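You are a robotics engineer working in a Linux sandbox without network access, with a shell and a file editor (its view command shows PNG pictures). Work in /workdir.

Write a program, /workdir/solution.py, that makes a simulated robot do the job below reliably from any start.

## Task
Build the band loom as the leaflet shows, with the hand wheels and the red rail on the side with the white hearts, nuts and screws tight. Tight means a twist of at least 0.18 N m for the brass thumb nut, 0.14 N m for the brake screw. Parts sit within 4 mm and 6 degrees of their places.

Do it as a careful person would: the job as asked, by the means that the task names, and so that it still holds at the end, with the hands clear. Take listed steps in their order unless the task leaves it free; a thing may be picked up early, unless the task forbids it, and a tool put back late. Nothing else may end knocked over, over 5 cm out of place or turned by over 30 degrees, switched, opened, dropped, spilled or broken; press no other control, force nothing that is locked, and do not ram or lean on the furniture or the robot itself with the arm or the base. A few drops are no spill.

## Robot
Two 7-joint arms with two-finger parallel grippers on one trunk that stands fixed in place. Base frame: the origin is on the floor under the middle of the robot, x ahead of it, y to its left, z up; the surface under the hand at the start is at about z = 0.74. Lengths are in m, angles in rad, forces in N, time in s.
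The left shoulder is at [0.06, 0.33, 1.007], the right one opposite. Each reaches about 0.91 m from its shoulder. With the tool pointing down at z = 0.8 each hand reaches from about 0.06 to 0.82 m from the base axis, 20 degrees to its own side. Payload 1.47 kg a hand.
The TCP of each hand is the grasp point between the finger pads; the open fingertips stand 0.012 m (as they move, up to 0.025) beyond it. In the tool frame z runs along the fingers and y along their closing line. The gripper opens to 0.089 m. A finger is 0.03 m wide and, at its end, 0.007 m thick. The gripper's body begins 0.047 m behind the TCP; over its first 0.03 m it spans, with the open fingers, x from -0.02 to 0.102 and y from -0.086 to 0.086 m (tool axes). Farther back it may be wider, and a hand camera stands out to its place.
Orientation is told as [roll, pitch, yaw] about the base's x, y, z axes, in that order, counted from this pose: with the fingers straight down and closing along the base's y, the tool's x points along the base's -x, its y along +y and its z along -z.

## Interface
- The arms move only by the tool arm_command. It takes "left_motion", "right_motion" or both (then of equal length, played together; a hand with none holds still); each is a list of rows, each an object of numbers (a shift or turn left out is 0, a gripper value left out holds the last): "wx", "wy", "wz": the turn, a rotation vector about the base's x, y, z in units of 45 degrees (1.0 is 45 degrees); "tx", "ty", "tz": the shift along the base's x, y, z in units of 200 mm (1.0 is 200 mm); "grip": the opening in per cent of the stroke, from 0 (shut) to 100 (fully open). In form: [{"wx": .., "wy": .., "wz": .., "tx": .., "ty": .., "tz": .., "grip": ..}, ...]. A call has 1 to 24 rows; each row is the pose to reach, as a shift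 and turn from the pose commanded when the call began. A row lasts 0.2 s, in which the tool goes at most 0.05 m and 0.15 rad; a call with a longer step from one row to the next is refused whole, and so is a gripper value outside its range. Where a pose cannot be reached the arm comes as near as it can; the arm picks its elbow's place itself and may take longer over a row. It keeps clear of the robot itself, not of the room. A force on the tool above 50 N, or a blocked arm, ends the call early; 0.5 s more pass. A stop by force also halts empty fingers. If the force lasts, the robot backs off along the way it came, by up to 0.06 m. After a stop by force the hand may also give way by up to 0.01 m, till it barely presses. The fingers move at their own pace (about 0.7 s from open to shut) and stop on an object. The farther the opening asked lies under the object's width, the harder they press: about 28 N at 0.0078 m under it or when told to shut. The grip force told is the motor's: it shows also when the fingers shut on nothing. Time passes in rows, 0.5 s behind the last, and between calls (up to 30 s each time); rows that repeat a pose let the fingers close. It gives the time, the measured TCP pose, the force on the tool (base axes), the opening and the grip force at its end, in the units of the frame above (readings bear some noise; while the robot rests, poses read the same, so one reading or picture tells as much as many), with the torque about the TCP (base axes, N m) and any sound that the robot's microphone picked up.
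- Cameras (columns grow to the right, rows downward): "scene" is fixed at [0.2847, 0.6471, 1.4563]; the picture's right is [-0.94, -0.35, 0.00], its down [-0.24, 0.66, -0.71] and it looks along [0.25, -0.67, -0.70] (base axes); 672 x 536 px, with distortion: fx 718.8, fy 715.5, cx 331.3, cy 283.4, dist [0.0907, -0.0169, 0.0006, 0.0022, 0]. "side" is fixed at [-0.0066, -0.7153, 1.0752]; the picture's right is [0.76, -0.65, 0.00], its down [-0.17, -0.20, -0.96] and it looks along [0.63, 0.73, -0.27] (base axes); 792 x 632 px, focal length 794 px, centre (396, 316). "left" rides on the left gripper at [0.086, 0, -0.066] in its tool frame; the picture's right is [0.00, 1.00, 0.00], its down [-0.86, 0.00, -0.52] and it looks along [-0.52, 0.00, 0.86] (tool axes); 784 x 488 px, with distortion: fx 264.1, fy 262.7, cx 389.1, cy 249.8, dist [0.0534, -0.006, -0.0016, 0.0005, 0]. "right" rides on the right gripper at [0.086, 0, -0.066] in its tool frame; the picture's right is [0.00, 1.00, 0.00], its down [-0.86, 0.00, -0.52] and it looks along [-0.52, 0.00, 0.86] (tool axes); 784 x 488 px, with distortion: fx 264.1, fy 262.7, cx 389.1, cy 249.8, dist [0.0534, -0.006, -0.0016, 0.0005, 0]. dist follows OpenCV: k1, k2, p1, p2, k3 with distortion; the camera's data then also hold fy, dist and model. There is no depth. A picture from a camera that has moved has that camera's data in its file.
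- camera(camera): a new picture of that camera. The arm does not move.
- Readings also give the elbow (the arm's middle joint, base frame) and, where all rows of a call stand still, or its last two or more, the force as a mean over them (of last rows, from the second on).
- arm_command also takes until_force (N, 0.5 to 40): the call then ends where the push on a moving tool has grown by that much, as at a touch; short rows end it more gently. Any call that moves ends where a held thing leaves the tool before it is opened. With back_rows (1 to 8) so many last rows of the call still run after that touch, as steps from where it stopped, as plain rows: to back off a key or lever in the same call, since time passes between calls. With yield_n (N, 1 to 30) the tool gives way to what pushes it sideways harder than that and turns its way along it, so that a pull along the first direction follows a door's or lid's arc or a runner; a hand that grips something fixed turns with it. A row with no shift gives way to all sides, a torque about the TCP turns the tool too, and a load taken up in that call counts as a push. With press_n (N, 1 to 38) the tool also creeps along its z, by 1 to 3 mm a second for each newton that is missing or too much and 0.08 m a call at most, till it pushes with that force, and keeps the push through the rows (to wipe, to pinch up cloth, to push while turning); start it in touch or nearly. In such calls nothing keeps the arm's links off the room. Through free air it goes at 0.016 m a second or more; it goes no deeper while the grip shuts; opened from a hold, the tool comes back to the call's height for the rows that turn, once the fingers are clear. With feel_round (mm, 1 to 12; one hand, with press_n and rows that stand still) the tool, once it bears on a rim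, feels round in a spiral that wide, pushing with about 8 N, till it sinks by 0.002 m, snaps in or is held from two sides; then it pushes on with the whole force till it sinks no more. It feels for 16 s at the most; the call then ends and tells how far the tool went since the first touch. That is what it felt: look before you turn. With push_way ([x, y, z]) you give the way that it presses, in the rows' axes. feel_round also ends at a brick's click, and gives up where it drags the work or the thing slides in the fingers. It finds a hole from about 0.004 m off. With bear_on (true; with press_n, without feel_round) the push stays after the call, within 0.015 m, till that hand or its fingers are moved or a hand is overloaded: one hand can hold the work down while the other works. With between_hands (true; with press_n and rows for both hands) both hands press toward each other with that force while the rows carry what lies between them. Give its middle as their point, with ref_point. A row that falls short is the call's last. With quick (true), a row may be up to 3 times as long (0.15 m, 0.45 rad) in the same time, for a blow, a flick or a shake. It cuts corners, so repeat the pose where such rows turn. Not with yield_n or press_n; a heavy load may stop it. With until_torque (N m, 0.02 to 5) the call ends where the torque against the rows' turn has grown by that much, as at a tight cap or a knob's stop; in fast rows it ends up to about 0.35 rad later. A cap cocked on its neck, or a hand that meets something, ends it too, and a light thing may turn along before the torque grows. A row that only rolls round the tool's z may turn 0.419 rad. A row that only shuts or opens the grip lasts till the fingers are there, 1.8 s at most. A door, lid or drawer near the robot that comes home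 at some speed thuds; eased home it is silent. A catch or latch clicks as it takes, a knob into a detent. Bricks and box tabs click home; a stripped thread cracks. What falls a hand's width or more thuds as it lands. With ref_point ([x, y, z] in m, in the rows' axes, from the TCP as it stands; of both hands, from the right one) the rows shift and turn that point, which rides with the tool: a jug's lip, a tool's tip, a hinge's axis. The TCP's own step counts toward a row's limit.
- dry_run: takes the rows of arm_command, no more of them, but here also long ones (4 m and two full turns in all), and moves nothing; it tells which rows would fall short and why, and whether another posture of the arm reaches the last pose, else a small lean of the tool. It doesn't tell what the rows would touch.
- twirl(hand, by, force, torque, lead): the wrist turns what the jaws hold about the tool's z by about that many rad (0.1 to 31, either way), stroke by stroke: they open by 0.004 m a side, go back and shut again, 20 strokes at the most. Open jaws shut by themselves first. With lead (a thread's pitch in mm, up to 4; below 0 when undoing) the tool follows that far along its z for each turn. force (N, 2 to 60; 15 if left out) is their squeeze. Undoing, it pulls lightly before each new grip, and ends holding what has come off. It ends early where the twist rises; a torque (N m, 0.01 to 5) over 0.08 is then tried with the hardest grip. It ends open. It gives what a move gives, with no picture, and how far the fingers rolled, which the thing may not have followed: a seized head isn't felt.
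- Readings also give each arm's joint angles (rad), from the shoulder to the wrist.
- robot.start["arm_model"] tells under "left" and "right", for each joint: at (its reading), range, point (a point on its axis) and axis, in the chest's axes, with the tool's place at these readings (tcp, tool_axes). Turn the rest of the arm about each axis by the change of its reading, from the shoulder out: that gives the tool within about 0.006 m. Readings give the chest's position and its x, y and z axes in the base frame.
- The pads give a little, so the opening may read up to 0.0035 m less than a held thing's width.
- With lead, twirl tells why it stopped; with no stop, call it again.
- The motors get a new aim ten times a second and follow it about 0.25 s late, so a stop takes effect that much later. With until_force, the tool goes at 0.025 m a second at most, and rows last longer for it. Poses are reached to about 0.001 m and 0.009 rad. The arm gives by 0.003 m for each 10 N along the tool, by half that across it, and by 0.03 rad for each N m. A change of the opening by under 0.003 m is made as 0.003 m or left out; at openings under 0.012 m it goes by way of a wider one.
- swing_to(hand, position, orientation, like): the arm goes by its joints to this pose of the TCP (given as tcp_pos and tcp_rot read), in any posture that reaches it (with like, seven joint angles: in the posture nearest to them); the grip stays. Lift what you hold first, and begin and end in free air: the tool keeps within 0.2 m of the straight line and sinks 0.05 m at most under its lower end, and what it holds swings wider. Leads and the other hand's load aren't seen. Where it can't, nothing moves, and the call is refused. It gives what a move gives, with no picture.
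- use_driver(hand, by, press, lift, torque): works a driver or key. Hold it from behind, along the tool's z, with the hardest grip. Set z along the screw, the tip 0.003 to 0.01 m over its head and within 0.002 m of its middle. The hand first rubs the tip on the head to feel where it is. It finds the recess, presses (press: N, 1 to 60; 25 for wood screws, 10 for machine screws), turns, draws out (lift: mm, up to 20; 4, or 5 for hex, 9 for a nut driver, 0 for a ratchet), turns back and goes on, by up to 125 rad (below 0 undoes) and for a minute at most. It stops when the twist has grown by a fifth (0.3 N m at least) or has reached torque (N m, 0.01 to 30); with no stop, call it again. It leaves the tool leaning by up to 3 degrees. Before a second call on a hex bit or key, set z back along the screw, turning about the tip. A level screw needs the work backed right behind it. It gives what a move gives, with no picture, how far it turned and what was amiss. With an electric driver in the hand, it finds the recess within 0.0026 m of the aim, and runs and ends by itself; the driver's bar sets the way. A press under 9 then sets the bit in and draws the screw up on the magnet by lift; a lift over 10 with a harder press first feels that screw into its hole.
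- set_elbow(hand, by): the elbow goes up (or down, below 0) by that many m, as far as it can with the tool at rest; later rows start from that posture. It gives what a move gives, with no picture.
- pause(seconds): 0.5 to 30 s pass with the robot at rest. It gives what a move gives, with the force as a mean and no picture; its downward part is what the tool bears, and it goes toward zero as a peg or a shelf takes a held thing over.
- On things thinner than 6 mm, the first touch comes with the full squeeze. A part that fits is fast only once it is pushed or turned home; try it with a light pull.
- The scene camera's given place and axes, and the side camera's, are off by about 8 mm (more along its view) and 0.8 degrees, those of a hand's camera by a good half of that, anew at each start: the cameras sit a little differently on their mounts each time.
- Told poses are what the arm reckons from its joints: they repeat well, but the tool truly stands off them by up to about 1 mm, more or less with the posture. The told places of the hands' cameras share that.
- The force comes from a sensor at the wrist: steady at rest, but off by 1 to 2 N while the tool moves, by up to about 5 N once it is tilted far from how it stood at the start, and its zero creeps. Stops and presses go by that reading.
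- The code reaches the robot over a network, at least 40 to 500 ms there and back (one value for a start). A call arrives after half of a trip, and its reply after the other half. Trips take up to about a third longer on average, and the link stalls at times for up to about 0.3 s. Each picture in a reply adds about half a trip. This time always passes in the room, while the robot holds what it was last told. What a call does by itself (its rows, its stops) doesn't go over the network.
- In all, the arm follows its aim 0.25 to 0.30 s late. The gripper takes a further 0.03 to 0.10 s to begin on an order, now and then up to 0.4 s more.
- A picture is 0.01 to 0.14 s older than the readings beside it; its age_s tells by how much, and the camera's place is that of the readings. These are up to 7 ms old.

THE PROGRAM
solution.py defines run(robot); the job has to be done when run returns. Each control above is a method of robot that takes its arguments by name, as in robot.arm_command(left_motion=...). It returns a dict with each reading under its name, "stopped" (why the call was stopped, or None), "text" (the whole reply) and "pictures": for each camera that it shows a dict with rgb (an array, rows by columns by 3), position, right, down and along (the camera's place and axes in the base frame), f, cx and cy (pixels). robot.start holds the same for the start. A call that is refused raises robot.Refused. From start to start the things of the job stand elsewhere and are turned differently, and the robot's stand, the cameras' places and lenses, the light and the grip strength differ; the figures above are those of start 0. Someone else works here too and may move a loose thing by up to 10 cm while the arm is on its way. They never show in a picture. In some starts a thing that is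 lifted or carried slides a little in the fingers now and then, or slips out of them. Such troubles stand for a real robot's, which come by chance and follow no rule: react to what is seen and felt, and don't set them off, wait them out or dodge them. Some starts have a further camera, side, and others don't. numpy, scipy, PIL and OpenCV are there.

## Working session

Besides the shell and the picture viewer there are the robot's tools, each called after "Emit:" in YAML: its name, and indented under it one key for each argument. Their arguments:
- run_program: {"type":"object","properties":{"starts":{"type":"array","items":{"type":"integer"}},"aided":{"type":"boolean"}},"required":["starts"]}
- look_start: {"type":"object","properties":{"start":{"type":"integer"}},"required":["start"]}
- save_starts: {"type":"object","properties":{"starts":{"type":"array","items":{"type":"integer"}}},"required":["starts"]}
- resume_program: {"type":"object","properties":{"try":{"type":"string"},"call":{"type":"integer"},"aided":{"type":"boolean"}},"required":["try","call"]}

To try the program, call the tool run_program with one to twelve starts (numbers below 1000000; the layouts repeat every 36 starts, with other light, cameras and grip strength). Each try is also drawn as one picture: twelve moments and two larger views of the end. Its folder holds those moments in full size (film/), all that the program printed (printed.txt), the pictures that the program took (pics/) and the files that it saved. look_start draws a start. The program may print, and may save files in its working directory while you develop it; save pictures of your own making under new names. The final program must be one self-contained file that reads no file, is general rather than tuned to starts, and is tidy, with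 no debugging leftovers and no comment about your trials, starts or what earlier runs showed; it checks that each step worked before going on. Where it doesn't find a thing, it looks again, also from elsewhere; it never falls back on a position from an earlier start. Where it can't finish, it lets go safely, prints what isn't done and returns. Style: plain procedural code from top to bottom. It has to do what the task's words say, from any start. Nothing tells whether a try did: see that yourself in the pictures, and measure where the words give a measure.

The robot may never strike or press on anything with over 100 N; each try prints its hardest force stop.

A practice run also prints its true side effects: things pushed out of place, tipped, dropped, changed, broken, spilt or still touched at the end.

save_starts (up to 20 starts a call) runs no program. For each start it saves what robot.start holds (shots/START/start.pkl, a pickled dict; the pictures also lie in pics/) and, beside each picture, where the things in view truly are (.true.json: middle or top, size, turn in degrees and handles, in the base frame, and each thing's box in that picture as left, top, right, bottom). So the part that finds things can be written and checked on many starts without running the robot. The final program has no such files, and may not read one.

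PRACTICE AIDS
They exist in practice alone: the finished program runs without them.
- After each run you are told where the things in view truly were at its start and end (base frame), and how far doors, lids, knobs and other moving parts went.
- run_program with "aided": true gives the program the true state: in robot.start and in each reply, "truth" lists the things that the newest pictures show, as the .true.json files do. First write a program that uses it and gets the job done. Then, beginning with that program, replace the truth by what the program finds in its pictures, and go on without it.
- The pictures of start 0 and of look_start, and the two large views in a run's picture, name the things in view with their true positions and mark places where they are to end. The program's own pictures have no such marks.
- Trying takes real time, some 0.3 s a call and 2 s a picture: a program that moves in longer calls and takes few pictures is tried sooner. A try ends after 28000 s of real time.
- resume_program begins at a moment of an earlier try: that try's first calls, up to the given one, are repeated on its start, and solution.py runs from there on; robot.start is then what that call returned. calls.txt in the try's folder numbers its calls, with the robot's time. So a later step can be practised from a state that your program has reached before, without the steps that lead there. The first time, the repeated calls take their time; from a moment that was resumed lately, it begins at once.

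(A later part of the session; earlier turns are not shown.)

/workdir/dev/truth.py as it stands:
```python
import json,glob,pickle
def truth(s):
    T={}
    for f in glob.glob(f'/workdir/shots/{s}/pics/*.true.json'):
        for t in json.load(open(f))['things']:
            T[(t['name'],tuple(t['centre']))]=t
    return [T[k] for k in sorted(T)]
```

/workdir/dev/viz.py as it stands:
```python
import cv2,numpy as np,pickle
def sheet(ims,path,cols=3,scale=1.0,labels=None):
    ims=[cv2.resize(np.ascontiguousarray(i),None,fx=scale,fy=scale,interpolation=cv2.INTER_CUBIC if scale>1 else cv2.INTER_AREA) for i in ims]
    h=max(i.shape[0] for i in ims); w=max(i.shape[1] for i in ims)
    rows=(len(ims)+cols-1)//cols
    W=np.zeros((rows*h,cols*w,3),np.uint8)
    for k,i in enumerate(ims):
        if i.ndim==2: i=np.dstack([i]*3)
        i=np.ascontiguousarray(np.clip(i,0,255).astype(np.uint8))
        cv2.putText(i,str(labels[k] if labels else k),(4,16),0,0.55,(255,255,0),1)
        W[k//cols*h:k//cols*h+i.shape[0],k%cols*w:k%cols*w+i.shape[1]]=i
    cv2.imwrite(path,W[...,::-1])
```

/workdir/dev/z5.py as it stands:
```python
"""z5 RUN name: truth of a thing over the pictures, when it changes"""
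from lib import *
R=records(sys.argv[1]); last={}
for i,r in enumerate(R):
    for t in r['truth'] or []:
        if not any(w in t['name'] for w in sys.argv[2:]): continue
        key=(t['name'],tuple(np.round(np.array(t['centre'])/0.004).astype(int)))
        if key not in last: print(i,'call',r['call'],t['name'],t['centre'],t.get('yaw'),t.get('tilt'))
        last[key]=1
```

```bash
cd /workdir/dev; OMP_NUM_THREADS=1 python3 z5.py 036_start4064 "plain rail" "nut" | head -60; cat lib.py | head -60
```

```text
0 call 6 plain rail [0.692, 0.03, 0.757] -90.0 0
0 call 6 brass thumb nut [0.404, 0.3, 0.755] -5.0 0
0 call 6 brass thumb nut [0.47, 0.324, 0.755] -81.0 0
79 call 360 plain rail [0.628, 0.03, 0.876] -90.0 0
80 call 368 plain rail [0.629, 0.028, 0.827] -90.0 0
106 call 468 brass thumb nut [0.532, 0.026, 0.787] -141.0 115
115 call 486 plain rail [0.63, 0.029, 0.827] -90.0 0
115 call 486 brass thumb nut [0.534, 0.04, 0.779] -116.0 180
116 call 495 brass thumb nut [0.634, 0.1, 0.779] -158.0 0
132 call 537 brass thumb nut [0.391, -0.15, 0.767] 63.0 179
133 call 542 brass thumb nut [0.39, -0.151, 0.755] 64.0 180
135 call 550 brass thumb nut [0.404, -0.031, 0.778] 39.0 104
136 call 555 brass thumb nut [0.4, -0.031, 0.761] 47.0 90
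141 call 570 brass thumb nut [0.631, 0.027, 0.883] -41.0 179
142 call 576 brass thumb nut [0.63, 0.029, 0.851] -42.0 180
156 call 613 plain rail [0.427, 0.051, 0.874] 165.0 16
156 call 613 brass thumb nut [0.493, 0.033, 0.879] 79.0 1
156 call 613 brass thumb nut [0.766, 0.006, 0.747] 43.0 180
157 call 615 plain rail [0.238, 0.198, 0.372] 4.0 160
157 call 615 brass thumb nut [0.553, 0.066, 0.936] 80.0 8
158 call 617 plain rail [0.295, 0.236, 0.009] 3.0 90
158 call 617 brass thumb nut [0.555, 0.063, 0.937] -11.0 9
159 call 620 brass thumb nut [0.529, 0.058, 0.934] 173.0 21
160 call 622 brass thumb nut [0.53, 0.037, 0.937] 141.0 8
161 call 624 brass thumb nut [0.53, 0.041, 0.937] 49.0 9
162 call 626 brass thumb nut [0.534, 0.062, 0.934] -44.0 22
164 call 630 brass thumb nut [0.415, 0.128, 0.843] -51.0 0
171 call 644 brass thumb nut [0.357, 0.194, 0.754] 136.0 137
185 call 679 brass thumb nut [0.525, -0.104, 0.773] 130.0 86
186 call 684 brass thumb nut [0.526, -0.105, 0.761] 132.0 90
188 call 695 brass thumb nut [0.379, 0.072, 0.88] -36.0 1
189 call 701 brass thumb nut [0.379, 0.072, 0.857] -36.0 0
"""dev: load the src modules into one namespace"""
import glob,sys,pickle,time,numpy as np,cv2
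sys.path.insert(0,'/workdir/dev')
for _f in sorted(glob.glob('/workdir/src/*.py')):
    exec(compile(open(_f).read(),_f,'exec'),globals())
from viz import sheet
np.set_printoptions(precision=4,suppress=True,linewidth=170)
def offline(start=0):
    st=pickle.load(open(f'/workdir/shots/{start}/start.pkl','rb'))
    S.update(reading=st,arms=st['arm_model'],chest=np.array(st['chest position']),things=[],seats=[],failed=[],gains={h:np.ones(3) for h in HANDS},held={h:None for h in HANDS},mount={h:np.eye(4) for h in HANDS},zero={h:np.zeros(7) for h in HANDS})
    if 'models' not in S: S['models']={k:make_model(v) for k,v in SHAPES.items()}
    return st
def old_views(path,he=None):
    out=[]
    for p in pickle.load(open(path,'rb')):
        h=p['cam']
        if h not in HANDS: continue
        S['reading']=p['reading']
        if he is not None:
            e=np.load(he); S['mount'][h]=pose(e[3:],Rotation.from_rotvec(e[:3]).as_matrix().T)
        out.append(make_view(p,h,tool_pose(h),finger_gap(h)))
    return out
def overlay(view,things,sc=1,crop=None,others=(),size=None,pad=15):
    im=np.clip(view['rgb'],0,255).astype(np.uint8); lo=np.zeros(2,int)
    H,W=im.shape[:2]
    if crop is not None:
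        m=S['models'][crop['kind']]; uv=project(view,apply(crop['pose'],m['edges'][:,:3]))[0]
        lo=np.clip(uv.min(0)-pad,0,[W-10,H-10]).astype(int); hi=np.clip(uv.max(0)+pad,lo+10,[W,H]).astype(int)
        im=im[lo[1]:hi[1],lo[0]:hi[0]]
        if size: sc=size/max(im.shape[:2])
    im=np.ascontiguousarray(cv2.resize(im,None,fx=sc,fy=sc,interpolation=cv2.INTER_CUBIC))
    for t in things:
        if t['pose'] is None: continue
        e=shown_edges(S['models'][t['kind']],t['pose'],view,[o for o in others if o is not t and o['pose'] is not None])
        if not len(e): continue
        for q in (project(view,apply(t['pose'],e[:,:3]))[0]-lo+0.5)*sc-0.5:
            cv2.circle(im,(int(round(q[0])),int(round(q[1]))),1 if sc>1.1 else 0,(255,0,255),-1)
    return im
def desc(T):
    return f"{(T[:3,3]*1000).round(1).tolist()} yaw {np.degrees(np.arctan2(T[1,0],T[0,0])):.1f} tilt {np.degrees(np.arccos(np.clip(T[2,2],-1,1))):.1f}"
def load(run):
    d=pickle.load(open(glob.glob(f'/workdir/runs/{run}*/rec.pkl')[0],'rb')); S['mount']=d['mount']; S['zero']=d['zero']; S['things']=d['things']; return d
def rview(r):
    p=dict(r['picture']); p['rgb']=cv2.imdecode(p['rgb'],1); return make_view(p,r['hand'],r['tool'],r['levers'],r['gap'])
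from truth import truth
NAMES={'wooden washer':'washer','brake rail':'red rail','plain rail':'blue rail','rigid heddle':'heddle','brass thumb nut':'nut','brake screw':'screw'}
def true_list(s): return [dict(t,kind=NAMES.get(t['name'],t['name'])) for t in truth(s%36)]
SURV=['007_start0','007_start5']+[f'008_start{s}' for s in (2,3,6,8,9,12,16,19,21,30)]
def load(run):
    d=pickle.load(open(f'/workdir/runs/{run}/rec.pkl','rb')); S['mount']=d['mount']; S['zero']=d['zero']; S['things']=d['things']; return d
def records(run):
    out=[]
    with open(glob.glob(f'/workdir/runs/{run}/rec.bin')[0],'rb') as f:
        while True:
            try: out.append(pickle.load(f))
            except EOFError: return out
def at(r):
    S['mount']=r['mount']; S['zero']=r['zero']; S['things']=r['things']; return rview(r)
def runs(prefix): 
    import os
```

```bash
cd /workdir; sed -n 847,903p runs/036_start4064/log.txt | cut -c1-260; grep -n "^ *61[0-2]\b\|^ *60[5-9]\b" runs/036_start4064/calls.txt | cut -c1-1500
```

```text
[2471 1302] found again nut [634.3, 98.9, 779.6] yaw -90.4 tilt 17.4 0.56 False loose
[2471 1302] === checkpoint 591 nut 278MB cpu 288
[2479 1302] TROUBLE no way to grip the nut was found
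[2484 1309] #592 arm_c l n=7  p=[561.9, 14.3, 959.5] r=[0, -3, -90] F=[-0.2, 0.2, -0.6] gap=88.8 q357=[0.1, 0.0, 2.1] 
[2485 1309] #593 picture 149 left
[2487 1313] #594 arm_c l n=16  p=[494.2, -17.4, 939.1] r=[-18, 14, 175] F=[-0.3, 0.1, -0.3] gap=88.8 q357=[0.2, -0.5, 1.0] 
[2488 1313] #595 picture 150 left
[2491 1316] #596 arm_c l n=13  p=[618.4, 89.3, 940.5] r=[28, -3, 123] F=[-0.3, 0.1, 0.0] gap=88.8 q357=[0.5, -0.0, -0.5] 
[2492 1316] #597 picture 151 left
[2493 1316] loom [0.79 0.76] [-0.   0.2  0.5]
[2493 1316]    round washer 0.74 2.74 [ 0.5 -0.9  0.  -0.   0.1  0. ]
[2495 1319] #598 arm_c l n=7  p=[656.0, 129.1, 918.1] r=[9, -1, 91] F=[-0.4, 0.1, -0.2] gap=88.8 q357=[0.5, -0.3, -1.1] 
[2496 1319] #599 picture 152 left
[2499 1323] #600 arm_c l n=16  p=[632.5, 59.9, 918.2] r=[16, -14, 0] F=[-0.2, 0.1, -0.6] gap=88.8 q357=[0.7, -0.8, -2.2] 
[2500 1323] #601 picture 153 left
[2503 1328] #602 arm_c l n=20  p=[593.3, 117.2, 909.2] r=[6, 9, 147] F=[-0.5, 0.0, -0.5] gap=88.8 q357=[0.5, -0.0, -0.2] 
[2505 1330] #603 arm_c l n=7  p=[586.9, 135.2, 911.1] r=[15, 5, -177] F=[-0.4, 0.2, -0.3] gap=88.8 q357=[0.4, 0.2, 0.2] 
[2505 1330] #604 picture 154 left
[2507 1330] found again nut [635.2, 100.2, 779.0] yaw -0.4 tilt 0.0 0.66 True loose
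[2507 1330] === checkpoint 604 nut 278MB cpu 294
[2508 1330] PLAN nut left 2.3 final
[2512 1336] #605 arm_c l n=14  p=[635.6, 100.0, 854.4] r=[0, 0, -90] F=[-0.5, 0.1, -0.3] gap=39.6 q357=[0.1, -0.0, 2.0] 
[2513 1336] #606 picture 155 left
[2513 1336] pick nut 0.68 [-0.1  0.1 -0.  -0.   0.  -0. ] [635.1, 100.3, 779.0] yaw -0.4 tilt 0.0
[2514 1337] #607 arm_c l n=2  p=[634.7, 100.7, 839.5] r=[0, 0, -90] F=[-0.3, 0.3, -0.5] gap=39.6 q357=[0.1, -0.1, 2.0] 
[2516 1341] #608 arm_c l n=16 {'until_force': 4} p=[636.1, 100.6, 799.6] r=[0, 0, -90] F=[-0.4, 0.2, -0.3] gap=39.6 q357=[0.1, -0.1, 2.0] 
[2518 1342] #609 arm_c l n=1  p=[635.5, 101.1, 799.6] r=[0, 0, -90] F=[-0.4, 0.1, -0.4] gap=25.6 q357=[0.1, -0.1, 2.0] 
[2527 1344] #610 arm_c l n=3 {'until_force': 7} p=[635.5, 101.3, 830.0] r=[0, 0, -90] F=[-0.7, 0.2, -1.5] gap=25.6 q357=[0.1, -0.0, 2.0] 
[2558 1349] #611 arm_c l n=20  p=[494.0, 26.5, 901.6] r=[1, 0, 151] F=[0.0, -7.2, -1.0] gap=26.5 q357=[0.5, -0.1, 0.2] 
[2558 1349]      ['heard: thud, thud']
[2563 1350] #612 arm_c l n=2  p=[493.5, 32.6, 900.2] r=[0, 0, 149] F=[-1.6, -4.3, -0.6] gap=26.5 q357=[0.5, -0.2, 0.2] 
[2564 1350] #613 picture 156 left
[2566 1350] in hand 0.05 [ 0.4 -0.5  0.  -0. ] -0.07 [ 0.  -0.6 -2.  -2.2] 
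[2567 1350] loom [0.07 0.04] [-1.2 -0.3  7.1]
[2577 1352] #614 arm_c l n=5  p=[555.8, 67.0, 956.3] r=[8, -1, 150] F=[-0.4, -0.2, -0.8] gap=25.6 q357=[0.5, -0.0, -0.0] 
[2577 1352] #615 picture 157 left
[2584 1357] #616 arm_c l n=16  p=[551.3, 62.9, 957.4] r=[-9, -1, 59] F=[-0.4, 0.1, -0.9] gap=25.6 q357=[0.7, -0.2, -1.5] 
[2584 1357]      ['heard: thud, thud']
[2585 1357] #617 picture 158 left
[2593 1362] #618 arm_c l n=20  p=[533.2, 62.9, 947.1] r=[16, 5, -173] F=[-0.6, 0.0, -0.8] gap=25.6 q357=[0.5, 0.2, 0.4] 
[2597 1365] #619 arm_c l n=11  p=[527.4, 66.0, 952.9] r=[16, -14, -120] F=[-0.5, 0.3, -0.9] gap=25.6 q357=[0.4, 0.4, 1.3] 
[2598 1365] #620 picture 159 left
[2599 1365] loom [0.08 0.03] [0.  0.1 2.4]
[2600 1365]    round washer 0.01 2.8 [ 0.6  0.4 -0.  -0.  -0.  -0. ]
[2600 1365] TROUBLE the washer does not show where it was
[2605 1368] #621 arm_c l n=7  p=[529.2, 40.7, 957.1] r=[9, -1, -149] F=[-0.5, 0.4, -0.8] gap=25.6 q357=[0.4, 0.0, 1.1] 
[2606 1368] #622 picture 160 left
[2612 1372] #623 arm_c l n=15  p=[528.3, 37.8, 957.5] r=[-9, -1, 119] F=[-0.6, 0.2, -0.9] gap=25.6 q357=[0.6, -0.4, -0.2] 
[2613 1372] #624 picture 161 left
[2620 1376] #625 arm_c l n=15  p=[526.1, 64.4, 953.0] r=[-16, -14, 30] F=[-0.7, 0.2, -0.8] gap=25.6 q357=[0.8, -0.2, -2.0] 
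[2621 1376] #626 picture 162 left
[2621 1376] loom [0.06 0.05] [-0.3  0.1 -4.7]
[2625 1376] #627 picture 163 left
[2626 1376] in hand 0.75 [ 1.7  0.2  0.  -0.1] 0.51 [ 0.5  0.2  0.7 -2.5] 
[2637 1381] #628 arm_c l n=11  p=[412.1, 129.3, 803.4] r=[-1, -1, 31] F=[-2.2, 0.4, 3.5] gap=17.2 q357=[0.8, -0.1, -2.0] stopped in row 11 (left hand): the force on the tool passed its limit at 104 N (the readings are from after the stop); the commanded pose i
[2637 1381]      ['stops so far: 1, the hardest at 104 N']
[2637 1381] TROUBLE the nut slipped out of the fingers
605:605 1335.9 s arm_command
606:606 1336.0 s camera
607:607 1337.1 s arm_command
608:608 1341.0 s arm_command
609:609 1342.0 s arm_command
610:610 1343.8 s arm_command
611:611 1348.7 s arm_command
612:612 1349.7 s arm_command
```

```bash
cd /workdir; cat src/a_head.py | sed -n 1,178p
```

```text
"""Builds the band loom of the leaflet with two arms and their hand cameras.

Every thing is a small solid model.  The models are found in the pictures by their colours and edges,
and the same models serve to plan grips and paths that touch nothing.  Poses are 4 x 4 matrices.
"""
import itertools

import cv2
import numpy as np
from scipy.spatial.transform import Rotation

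MM = 0.001
X, Y, Z = np.eye(3)
HANDS = ("left", "right")
TABLE_Z, MAT_Z, BASE_Z = 0.740, 0.748, 0.772
CRUISE_Z, SKIM_Z = 0.822, 0.780  # the levels that clear a loose post on end, and any other loose part
FULL_GAP = 0.089
PLAY = 0.014  # how much wider than a part the fingers open
APPROACH = 0.055  # the straight last stretch to a grip
HOVER = 0.012  # how far over its place a part is lined up
SLACK = 0.008  # a part that ends no more than this too high has entered its seat
PITCH, THREAD = 0.001, 0.006  # the threads' pitch and their length till tight
SURE, LIKELY = 0.55, 0.42  # how well a model has to agree with the pictures
TOOL_AT_ZERO = np.diag([-1.0, 1.0, -1.0])
CAMERA_AT = np.array([0.0865, 0.0, -0.0657])
CAMERA_AXES = np.array([[0.0, -0.8559, -0.5171], [1.0, 0.0, 0.0], [0.0, -0.5171, 0.8559]])

# Solids in mm: boxes (x0, x1, y0, y1, z0, z1) and drums along z (radius, z0, z1, x, y).
# Marks on their faces: rings (radius, z, x, y) and pits (x0, x1, y0, y1, z).
# rests: the thing's own directions that may point up as it lies.  poises: more of them, in which it isn't steady.
# flip: a half turn about this axis doesn't show.  footed: it matters all the same, for it puts the thing on its head.
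# twin: turned over about the x axis at this height, it differs in small details only.
RAIL_BOXES = [(-128, 128, -9, 9, -3, 9), (-115.7, -104.3, -9, 9, -9, -3), (104.3, 115.7, -9, 9, -9, -3)]
RAIL_RINGS = [(3.7, 9, 0, 0), (3.7, -3, 0, 0)]
BEAM_DRUMS = [(19.8, -90.5, -82, 0, 0), (6, -82, 79, 0, 0), (15, -56, 56, 0, 0)]
SHAPES = {
    "base": dict(
        colour="blue", rests=[Z], flip=Z, bevel=0.1, boxes=[(-90, 90, -150, 150, -24, 0)],
        drums=[(3, 0, 90, -68, 0), (3, 0, 90, 68, 0)],
        pits=[(x - 9.4, x + 9.4, y - 16.4, y + 16.4, 0) for x in (-68, 68) for y in (-110, 110)]
        + [(x - 18.4, x + 18.4, -16.4, 16.4, 0) for x in (-59, 59)]),
    "mat": dict(colour="green", rests=[Z], flip=Z, boxes=[(-180, 180, -425, 425, -8, 0)]),
    "leaflet": dict(colour="white", rests=[0.866 * Z - 0.5 * X], boxes=[(-1, 1, -210.5, 210.5, -12, 290)]),
    "cradle": dict(colour="wood", rests=[Z], flip=Z, boxes=[(x - 9, x + 9, *rest) for x in (-68, 68) for rest in (
        (-16, 16, -18, -2), (-16, -6.3, -2, 17.7), (6.3, 16, -2, 17.7))]),
    "heddle stand": dict(colour="wood", rests=[Z], flip=Z, boxes=[(-14, 14, -58, 58, -9, 10)]),
    "screw block": dict(colour="wood", rests=[Z], flip=Z, boxes=[(-50, 50, -15, 15, -12, 12)],
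                        rings=[(3.8, 12, -30, 0), (3.8, 12, 30, 0)]),
    "notched post": dict(colour="wood", rests=[Z, -Z, X, Y], flip=Z, boxes=[
        (-16, 16, -9, 9, -34, 14), (-16, -6.6, -9, 9, 14, 34), (6.6, 16, -9, 9, 14, 34)]),
    "grooved post": dict(
        colour="wood", rests=[Z, X, Y, -Y], flip=Y, footed=True, rings=[(4, -34, 0, 9), (4, 34, 0, 9)],
        boxes=[(-16, 16, -10, 18, -34, 34), (-16, -3.7, -18, -10, -34, 34), (3.7, 16, -18, -10, -34, 34)]),
    "warp beam": dict(colour="striped", rests=[X], drums=BEAM_DRUMS + [(20, -44, 44, 0, 0)],
                      rings=[(20, z, 0, 0) for z in range(-28, 29, 8)]),
    "cloth beam": dict(colour="cream", rests=[X], drums=BEAM_DRUMS + [(15.4, -44, 44, 0, 0)]),
    "red rail": dict(colour="red", rests=[Z, -Z, Y], flip=Z, twin=3, boxes=RAIL_BOXES,
                     rings=RAIL_RINGS + [(2.8, z, x, 0) for x in (-110, 110) for z in (-9, 9)]),
    "blue rail": dict(colour="blue", rests=[Z, -Z, Y], flip=Z, twin=3, boxes=RAIL_BOXES, rings=RAIL_RINGS),
    "washer": dict(colour="brown", rests=[Z, X], flip=X, bevel=0.35, drums=[(12, -4, 4, 0, 0)],
                   rings=[(3.7, -4, 0, 0), (3.7, 4, 0, 0)]),
    "nut": dict(colour="brass", rests=[Z, -Z, X], twin=2, bevel=0.35, drums=[(13, -3, 7, 0, 0), (7, -7, -3, 0, 0)],
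                rings=[(3.5, -7, 0, 0), (3.5, 7, 0, 0)]),
    "screw": dict(colour="grey", rests=[X, -Z], poises=[0.881 * X + 0.473 * Z], shank=range(-14, 3, 2),
                  bevel=0.5, drums=[(13, 6, 16, 0, 0), (3, -16, 6, 0, 0)]),
    "heddle": dict(colour="orange", rests=[0.9992 * X + 0.04 * Z], poises=[Z], flip=Z,
                   boxes=[(-2.8, 2.8, -48, 48, -45, 29), (-5.8, 5.8, -33.7, 33.7, 29, 44.5)]),
}

# Grips in mm: the closing axis, the width there, the points to grip and how far the fingertips may reach past them.
POST_POINTS = [(0, 0, -21), (0, 0, 0), (0, 0, 21)]
POST_END_GRIP = (Z, 68, [(0, 0, 0)], (5, -3))
RAIL_POINTS = [(x, 0, 3) for x in (0, -45, 45, -70, 70, -115, 115)]
RAIL_GRIPS = [(Y, 18, RAIL_POINTS, (8, 3.5, 0)), (Z, 12, [(0, 0, 3)], (6, 0, -4))]
BEAM_POINTS = [(0, 0, -8), (0, 0, -36), (0, 0, 36)]
BEAM_END_GRIPS = [(Y, 12, [(0, 0, 74)], (6, 3)), (Z, 8.5, [(0, 0, -86.25)], (-9,))]
FRAME_POINTS = [(0, y, z) for y in (-41, 41) for z in (-37, -8, 21)] + [(0, 0, -38)]
GRIPS = {
    "notched post": [(Y, 18, POST_POINTS, (11, 3, -5)), (X, 32, POST_POINTS, (11, 3, -5)), POST_END_GRIP],
    "grooved post": [(X, 32, POST_POINTS, (11, 3)), (Y, 36, POST_POINTS, (11, 3)), POST_END_GRIP],
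    "warp beam": [(Y, 40, BEAM_POINTS, (12, 7, 4))] + BEAM_END_GRIPS,
    "cloth beam": [(Y, 30.8, BEAM_POINTS, (12, 7, 4))] + BEAM_END_GRIPS,
    "red rail": RAIL_GRIPS,
    "blue rail": RAIL_GRIPS,
    "washer": [(Y, 24, [(0, 0, 0)], (8, 2, 0.5, -1.5, -3.5)), (Z, 8, [(0, 0, 0)], (6, 0))],
    "nut": [(Y, 26, [(0, 0, 2)], (6, 3.5, 1.5, -1, -3)), (Z, 14, [(0, 0, 0)], (7, 0))],
    "screw": [(Y, 26, [(0, 0, 11)], (8, 5, 3, 1.5, 0)), (Z, 11.8, [(0, 0, 11)], (6, 0, -5.5, -8)),
              (Y, 6, [(0, 0, -2), (0, 0, -8), (0, 0, -13)], (5, 2))],
    "heddle": [(X, 12, [(0, 0, 37)], (6,)), (Y, 68, [(0, 0, z) for z in (34, 37, 42, 50)], (6, 2, -2, -4.5, -7)),
               (X, 5.4, FRAME_POINTS, (6,)), (Z, 74, [(0, -53, -8), (0, 53, -8)], (14, 6, 2, -2))],
}

HOLDERS = {"warp beam": "cradle", "cloth beam": "cradle", "heddle": "heddle stand"}

BASE_BLUE = np.array([0.77, 1, 1.27])  # red, green and blue of the base in a picture with no colour cast

# Ranges of hue in degrees, and of saturation and brightness as shares of the most.
COLOURS = {
    "blue": [(190, 245, 0.2, 1, 0.08, 1)],
    "green": [(95, 180, 0.12, 1, 0.08, 1)],
    "red": [(-25, 16, 0.3, 1, 0.12, 1)],
    "wood": [(18, 62, 0.15, 0.85, 0.15, 1)],
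    "orange": [(14, 45, 0.35, 1, 0.12, 1)],
    "brown": [(0, 33, 0.15, 0.9, 0.12, 1)],
    "cream": [(15, 75, 0.03, 0.75, 0.2, 1), (0, 360, 0, 0.1, 0.6, 1)],
    "white": [(0, 360, 0, 0.3, 0.4, 1)],
    "striped": [(180, 430, 0, 1, 0.15, 1)],
    "brass": [(30, 85, 0.18, 1, 0.12, 1), (0, 360, 0, 0.25, 0.72, 1)],
    "grey": [(0, 360, 0, 0.19, 0, 0.7), (180, 440, 0, 0.28, 0, 0.6), (0, 360, 0, 0.5, 0, 0.14)],
    "steel": [(0, 360, 0, 0.19, 0, 1), (180, 440, 0, 0.28, 0, 0.6), (0, 360, 0, 0.5, 0, 0.14)],
}

# The state of the work: the robot's last readings, its calibration, the things, the seats and what each hand holds.
S = {}


class Trouble(Exception):
    """A step did not go as planned."""


class Blocked(Trouble):
    """The hand can't get to a pose."""


# ---------------------------------------------------------------- poses

def turn(axis, degrees):
    """Rotation matrices about an axis, for one angle or many."""
    return Rotation.from_rotvec(np.multiply.outer(np.radians(degrees), axis)).as_matrix()


def rotvec(R):
    return Rotation.from_matrix(R).as_rotvec()


def pose(p=(0, 0, 0), R=np.eye(3)):
    p, R = np.asarray(p, float), np.asarray(R, float)
    T = np.zeros(np.broadcast_shapes(p.shape[:-1], R.shape[:-2]) + (4, 4))
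    T[..., :3, :3], T[..., :3, 3], T[..., 3, 3] = R, p, 1
    return T


def inverse(T):
    R = np.swapaxes(T[..., :3, :3], -1, -2)
    return pose(-np.einsum("...ij,...j->...i", R, T[..., :3, 3]), R)


def shifted(T, shift):
    return pose(T[..., :3, 3] + shift, T[..., :3, :3])


def nudged(T, step):
    """The pose shifted by step[:3] and turned about its own origin by step[3:], in base axes."""
    return pose(T[:3, 3] + step[:3], Rotation.from_rotvec(step[3:]).as_matrix() @ T[:3, :3])


def step_between(A, B):
    return np.r_[B[:3, 3] - A[:3, 3], rotvec(B[:3, :3] @ A[:3, :3].T)]


def apply(T, points):
    return np.asarray(points) @ T[:3, :3].T + T[:3, 3]


def length(v):
    return np.sqrt(np.einsum("...i,...i", v, v))


def unit(v):
    return v / np.maximum(length(v), 1e-9)[..., None]


def turn_onto(a, b):
    """The shortest turn that takes one direction to another."""
    axis = np.cross(a, b)
    if length(axis) < 1e-6:
        axis = np.cross(a, np.eye(3)[np.argmin(np.abs(a))])
    return turn(unit(axis), np.degrees(np.arccos(np.clip(unit(a) @ unit(b), -1, 1))))
```

```bash
cd /workdir; grep -n "DROP\|FELL\|TROUBLE\|PLAN\|found again\|pick \|placed\|left [-0-9]\|in hand" runs/036_start4055/log.txt | grep -n -A22 "PLAN red rail" | cut -c1-220 | head -70
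```

```text
50:317:[1303  492] PLAN red rail right 1.8 final
51-320:[1307  497] pick red rail 0.84 [ 0.2 -0.5 -0.   0.3 -0.  -1.3] [464.7, 29.2, 757.7] yaw 89.9 tilt 0.0
52-325:[1316  506] DROP red rail 6 7
53-328:[1322  510] FELL [([0.565, 0.032, 0.834], 180, -84.0), ([0.742, 0.029, 0.757], 0, -90.0)] base [609.9, 29.9, 772.0] yaw -0.1 tilt 0.0
54-329:[1322  510] TROUBLE the red rail slipped out of the fingers
55-350:[1375  545] found again red rail [564.8, 31.5, 827.8] yaw 96.3 tilt 0.0 0.71 False loose
56:352:[1375  545] PLAN red rail left 1.8 final
57-355:[1391  564] pick red rail 0.86 [ 0.2  0.1  0.  -0.1 -0.  -1.6] [565.1, 31.6, 827.8] yaw 96.2 tilt 0.0
58-362:[1406  574] in hand 0.53 [-0.3  0.9 -0.  -0.1] 0.33 [ 0.3  0.9 -0.   8.7] 
59-369:[1433  589] left 0.2 aim, at [0.  0.  0.4 0.4] push [-0.5 -0. ]
60-374:[1437  592] placed 0.82 [-0.5  0.6 -0.  -0.2 -0.  -1.8]
61-376:[1439  592] PLAN blue rail left 5.9 stop
62-380:[1447  601] pick blue rail 0.94 [ 0.1 -0.3 -0.   0.2  0.  -1.2] [741.5, 29.3, 757.3] yaw 89.9 tilt 0.0
63-386:[1461  611] TROUBLE the blue rail slipped out of the fingers
64-393:[1477  622] found again blue rail [747.3, 26.2, 757.0] yaw 90.5 tilt 0.0 0.84 False loose
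65-395:[1478  622] PLAN blue rail left 3.0 final
66-398:[1485  630] pick blue rail 0.91 [-0.1  0.1 -0.  -0.2 -0.   1.4] [747.2, 26.4, 757.0] yaw 90.6 tilt 0.0
67-405:[1500  640] in hand 0.68 [ 1.1  0.7 -0.   0. ] 0.63 [-0.3  0.6 -2.3 12.2] 
68-412:[1536  655] left -0.2 aim, at [ 0.   0.   0.2 -0.1] push [-0.3 -0.4]
69-417:[1541  658] placed 0.81 [-0.9 -0.7 -0.   0.1 -0.  -7. ]
70-419:[1542  658] PLAN washer left 1.7 final
71-422:[1547  663] pick washer 0.86 [ 0.1 -0.2 -0.  -0.   0.   0. ] [637.6, 297.6, 752.2] yaw 4.4 tilt 0.0
72-427:[1557  672] DROP washer 7 15
73-430:[1563  676] FELL [([0.527, 0.395, 0.752], 0, -61.0), ([0.685, 0.146, 0.84], 0, 33.0)] base [609.2, 29.6, 772.0] yaw -0.0 tilt 0.0
74-431:[1563  676] TROUBLE the washer slipped out of the fingers
75-448:[1593  703] found again washer [684.3, 145.8, 840.1] yaw -57.4 tilt 180.0 0.76 False loose
76-450:[1594  703] PLAN washer left 1.7 final
77-453:[1600  708] pick washer 0.86 [ 0.1 -0.2 -0.   0.   0.  -0. ] [526.6, 394.3, 752.0] yaw -0.8 tilt 0.0
78-458:[1610  716] DROP washer 14 20
```

```bash
cd /workdir; grep -n "DROP\|FELL\|TROUBLE\|PLAN\|found again\|heard\|stopped in\|FAILED" runs/036_start4058/log.txt | grep -v "until\|pushed\|grown" | cut -c1-230 | sed -n 30,130p
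```

```text
544:[1804  920] TROUBLE the nut slipped out of the fingers
552:[1818  934] found again nut [622.8, 283.5, 754.7] yaw 5.1 tilt 0.0 0.65 False loose
554:[1821  934] PLAN nut left 1.5 final
582:[1882  972] PLAN nut left 1.5 final
590:[1897  985] DROP nut 11 17
592:[1902  988]      ['heard: thud']
594:[1904  989] FELL [([0.574, 0.131, 0.779], 0, -173.0), ([0.678, 0.081, 0.857], 0, 11.0)] base [609.9, 80.9, 772.0] yaw 0.1 tilt 0.0
595:[1904  989] TROUBLE the nut slipped out of the fingers
610:[1928 1010] found again nut [574.2, 130.4, 778.1] yaw 1.5 tilt 0.0 0.6 False loose
612:[1934 1010] TROUBLE no way to grip the nut was found
628:[1965 1040] found again nut [573.7, 130.6, 778.1] yaw 2.3 tilt 0.0 0.61 True loose
640:[2038 1074] TROUBLE no way to grip the nut was found
656:[2065 1099] found again nut [572.3, 132.3, 778.1] yaw 14.3 tilt 0.0 0.67 True loose
667:[2133 1131] TROUBLE no way to grip the nut was found
683:[2159 1156] found again nut [570.3, 132.7, 778.5] yaw 25.6 tilt 0.0 0.63 True loose
694:[2226 1186] TROUBLE no way to grip the nut was found
710:[2253 1211] found again nut [567.7, 134.1, 778.8] yaw 0.1 tilt 0.0 0.61 True loose
721:[2302 1239] TROUBLE no way to grip the nut was found
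736:[2325 1259] found again nut [566.1, 135.8, 778.7] yaw 5.9 tilt 0.0 0.58 True loose
746:[2354 1283] TROUBLE no way to grip the nut was found
761:[2379 1304] found again nut [549.1, 133.2, 778.8] yaw 0.5 tilt 0.0 0.62 False loose
763:[2384 1304] TROUBLE no way to grip the nut was found
779:[2413 1333] found again nut [548.2, 133.8, 778.3] yaw -0.0 tilt 0.0 0.64 True loose
781:[2413 1333] PLAN nut right 2.3 final
829:[2551 1395] PLAN screw right 5.8 stop
855:[2610 1447] found again screw [440.7, 109.9, 761.0] yaw -89.5 tilt 90.0 0.58 True loose
857:[2631 1447] PLAN screw left 3.5 final
877:[2680 1487] DROP screw 11 20
880:[2688 1492] FELL [([0.437, -0.306, 0.761], 90, 4.0)] base [610.2, 80.0, 772.0] yaw 0.1 tilt 0.0
881:[2688 1492] TROUBLE the screw slipped out of the fingers
895:[2711 1512] found again screw [617.3, 152.9, 788.1] yaw 179.9 tilt 180.0 0.63 False loose
897:[2738 1512] PLAN screw left 10.1 stop
921:[2794 1565] found again screw [442.1, 109.1, 764.4] yaw 8.0 tilt 180.0 0.71 True loose
923:[2808 1565] PLAN screw left 7.8 stop
933:[2829 1591] TROUBLE the screw was not gripped as planned
940:[2844 1603] found again screw [443.1, 107.7, 763.9] yaw -175.8 tilt 180.0 0.63 True loose
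942:[2854 1603] PLAN screw left 8.2 stop
951:[2873 1626] DROP screw 1 19
954:[2876 1628] FELL [([0.437, -0.306, 0.761], 90, 4.0)] base [610.3, 80.6, 772.0] yaw 0.1 tilt 0.0
955:[2876 1628] TROUBLE the screw slipped out of the fingers
962:[2890 1639] found again screw [432.2, 111.5, 764.2] yaw -5.6 tilt 180.0 0.6 False loose
964:[2903 1639] PLAN screw left 8.2 stop
972:[2927 1664] #695 arm_c l n=19  p=[440.3, 133.6, 791.5] r=[0, -30, -90] F=[-0.1, 0.4, -0.5] gap=0.0 q357=[0.3, 1.0, 1.0] stopped in row 19 (left hand): the held thing left the tool; the commanded pose is now the measured one
973:[2927 1664] TROUBLE the screw slipped out of the fingers
980:[2949 1677] found again screw [431.1, 55.5, 764.2] yaw 173.9 tilt 180.0 0.65 False loose
982:[2971 1677] PLAN screw right 8.1 stop
1005:[3030 1727] TROUBLE the screw needs a second look
1012:[3042 1738] found again screw [443.8, -218.2, 761.1] yaw -88.5 tilt 90.0 0.62 True loose
1014:[3048 1738] PLAN screw left 3.6 final
1054:[3138 1811] TROUBLE the screw needs a second look
1068:[3164 1834] found again screw [532.8, 144.6, 767.1] yaw -177.0 tilt 1.0 0.59 False loose
1070:[3182 1834] PLAN screw right 5.1 stop
1097:[3242 1895] found again screw [440.6, 108.7, 760.3] yaw 45.6 tilt 90.0 0.58 True loose
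1099:[3244 1895] PLAN screw left 3.6 final
1135:[3315 1952] TROUBLE the screw needs a second look
1149:[3340 1975] found again screw [628.0, 89.4, 784.3] yaw 52.5 tilt 90.0 0.62 False loose
1151:[3365 1975] PLAN screw left 6.7 stop
1168:[3407 2017] TROUBLE the screw needs a second look
1178:[3426 2039] found again screw [450.7, -218.2, 761.2] yaw -89.3 tilt 90.0 0.6 False loose
1180:[3428 2039] PLAN screw left 3.6 final
1219:[3508 2105] TROUBLE the screw needs a second look
1233:[3532 2128] found again screw [542.8, 190.3, 831.2] yaw 167.0 tilt 0.4 0.69 False seated
1236:[3540 2128] TROUBLE no way to grip the screw was found
1250:[3566 2157] found again screw [530.0, 140.6, 767.2] yaw -176.4 tilt 1.3 0.64 False loose
1252:[3569 2157] TROUBLE no way to grip the screw was found
1266:[3593 2183] found again screw [530.4, 139.6, 766.1] yaw -173.0 tilt 1.9 0.61 True loose
1277:[3628 2213] TROUBLE no way to grip the screw was found
1294:[3664 2247] found again screw [544.0, 136.1, 788.0] yaw -174.9 tilt 180.0 0.57 False loose
1296:[3679 2247] PLAN screw right 10.3 stop
1323:[3744 2310] found again screw [442.1, -101.3, 764.3] yaw 179.8 tilt 180.0 0.72 True loose
1325:[3753 2310] PLAN screw right 7.8 stop
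1351:[3812 2361] found again screw [441.8, -101.1, 761.2] yaw 130.5 tilt 90.0 0.65 True loose
1353:[3819 2361] PLAN screw right 3.8 final
1393:[3913 2432] TROUBLE the screw needs a second look
1493:[4252 2688] TROUBLE the screw was not found
1590:[4612 2966] TROUBLE the screw was not found
1591:[4612 2966] FAILED screw too long
1595:[4637 3004] PLAN heddle right 1.9 final
1603:[4650 3016] DROP heddle 10 16
1606:[4659 3020] FELL [([0.606, 0.015, 0.82], 90, -126.0)] base [610.3, 80.4, 772.0] yaw 0.2 tilt 0.0
1607:[4659 3020] TROUBLE the heddle slipped out of the fingers
1725:[5301 3388] found again heddle [603.6, 16.5, 816.4] yaw 55.0 tilt 0.0 0.39 False loose
1727:[5302 3388] PLAN heddle left 1.7 final
1737:[5328 3414] TROUBLE the heddle was not gripped as planned
1752:[5359 3438] found again heddle [607.3, 13.8, 817.6] yaw 54.7 tilt 0.0 0.49 False loose
1754:[5360 3438] PLAN heddle right 1.9 final
1760:[5372 3454] TROUBLE the heddle does not show where it was
1785:[5439 3515] found again heddle [606.6, 14.5, 821.1] yaw 55.0 tilt 90.2 0.6 True loose
1792:[5452 3532] TROUBLE the cradle does not show where it was
1800:[5467 3547] found again cradle [620.5, -145.1, 765.9] yaw -0.0 tilt 0.0 0.69 True loose
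1819:[5519 3582] TROUBLE no way to grip the heddle was found
1827:[5533 3595] found again heddle [464.1, -155.3, 796.3] yaw -124.8 tilt 89.9 0.66 True loose
1829:[5534 3595] PLAN heddle right 3.5 final
1839:[5554 3616] DROP heddle 7 20
1842:[5562 3621] FELL [([0.451, -0.258, 0.793], 179, 156.0)] base [610.3, 80.4, 772.0] yaw 0.2 tilt 0.0
1843:[5562 3621] TROUBLE the heddle slipped out of the fingers
1903:[5816 3794] found again heddle [451.4, -258.0, 793.8] yaw 155.6 tilt 179.9 0.72 False loose
1905:[5817 3794] TROUBLE no way to grip the heddle was found
1912:[5834 3810] found again heddle [451.2, -258.0, 793.5] yaw 155.6 tilt 179.8 0.67 True loose
1929:[5874 3840] TROUBLE no way to grip the heddle was found
1937:[5887 3853] found again heddle [470.9, -160.4, 793.4] yaw -24.4 tilt 179.6 0.72 True loose
```

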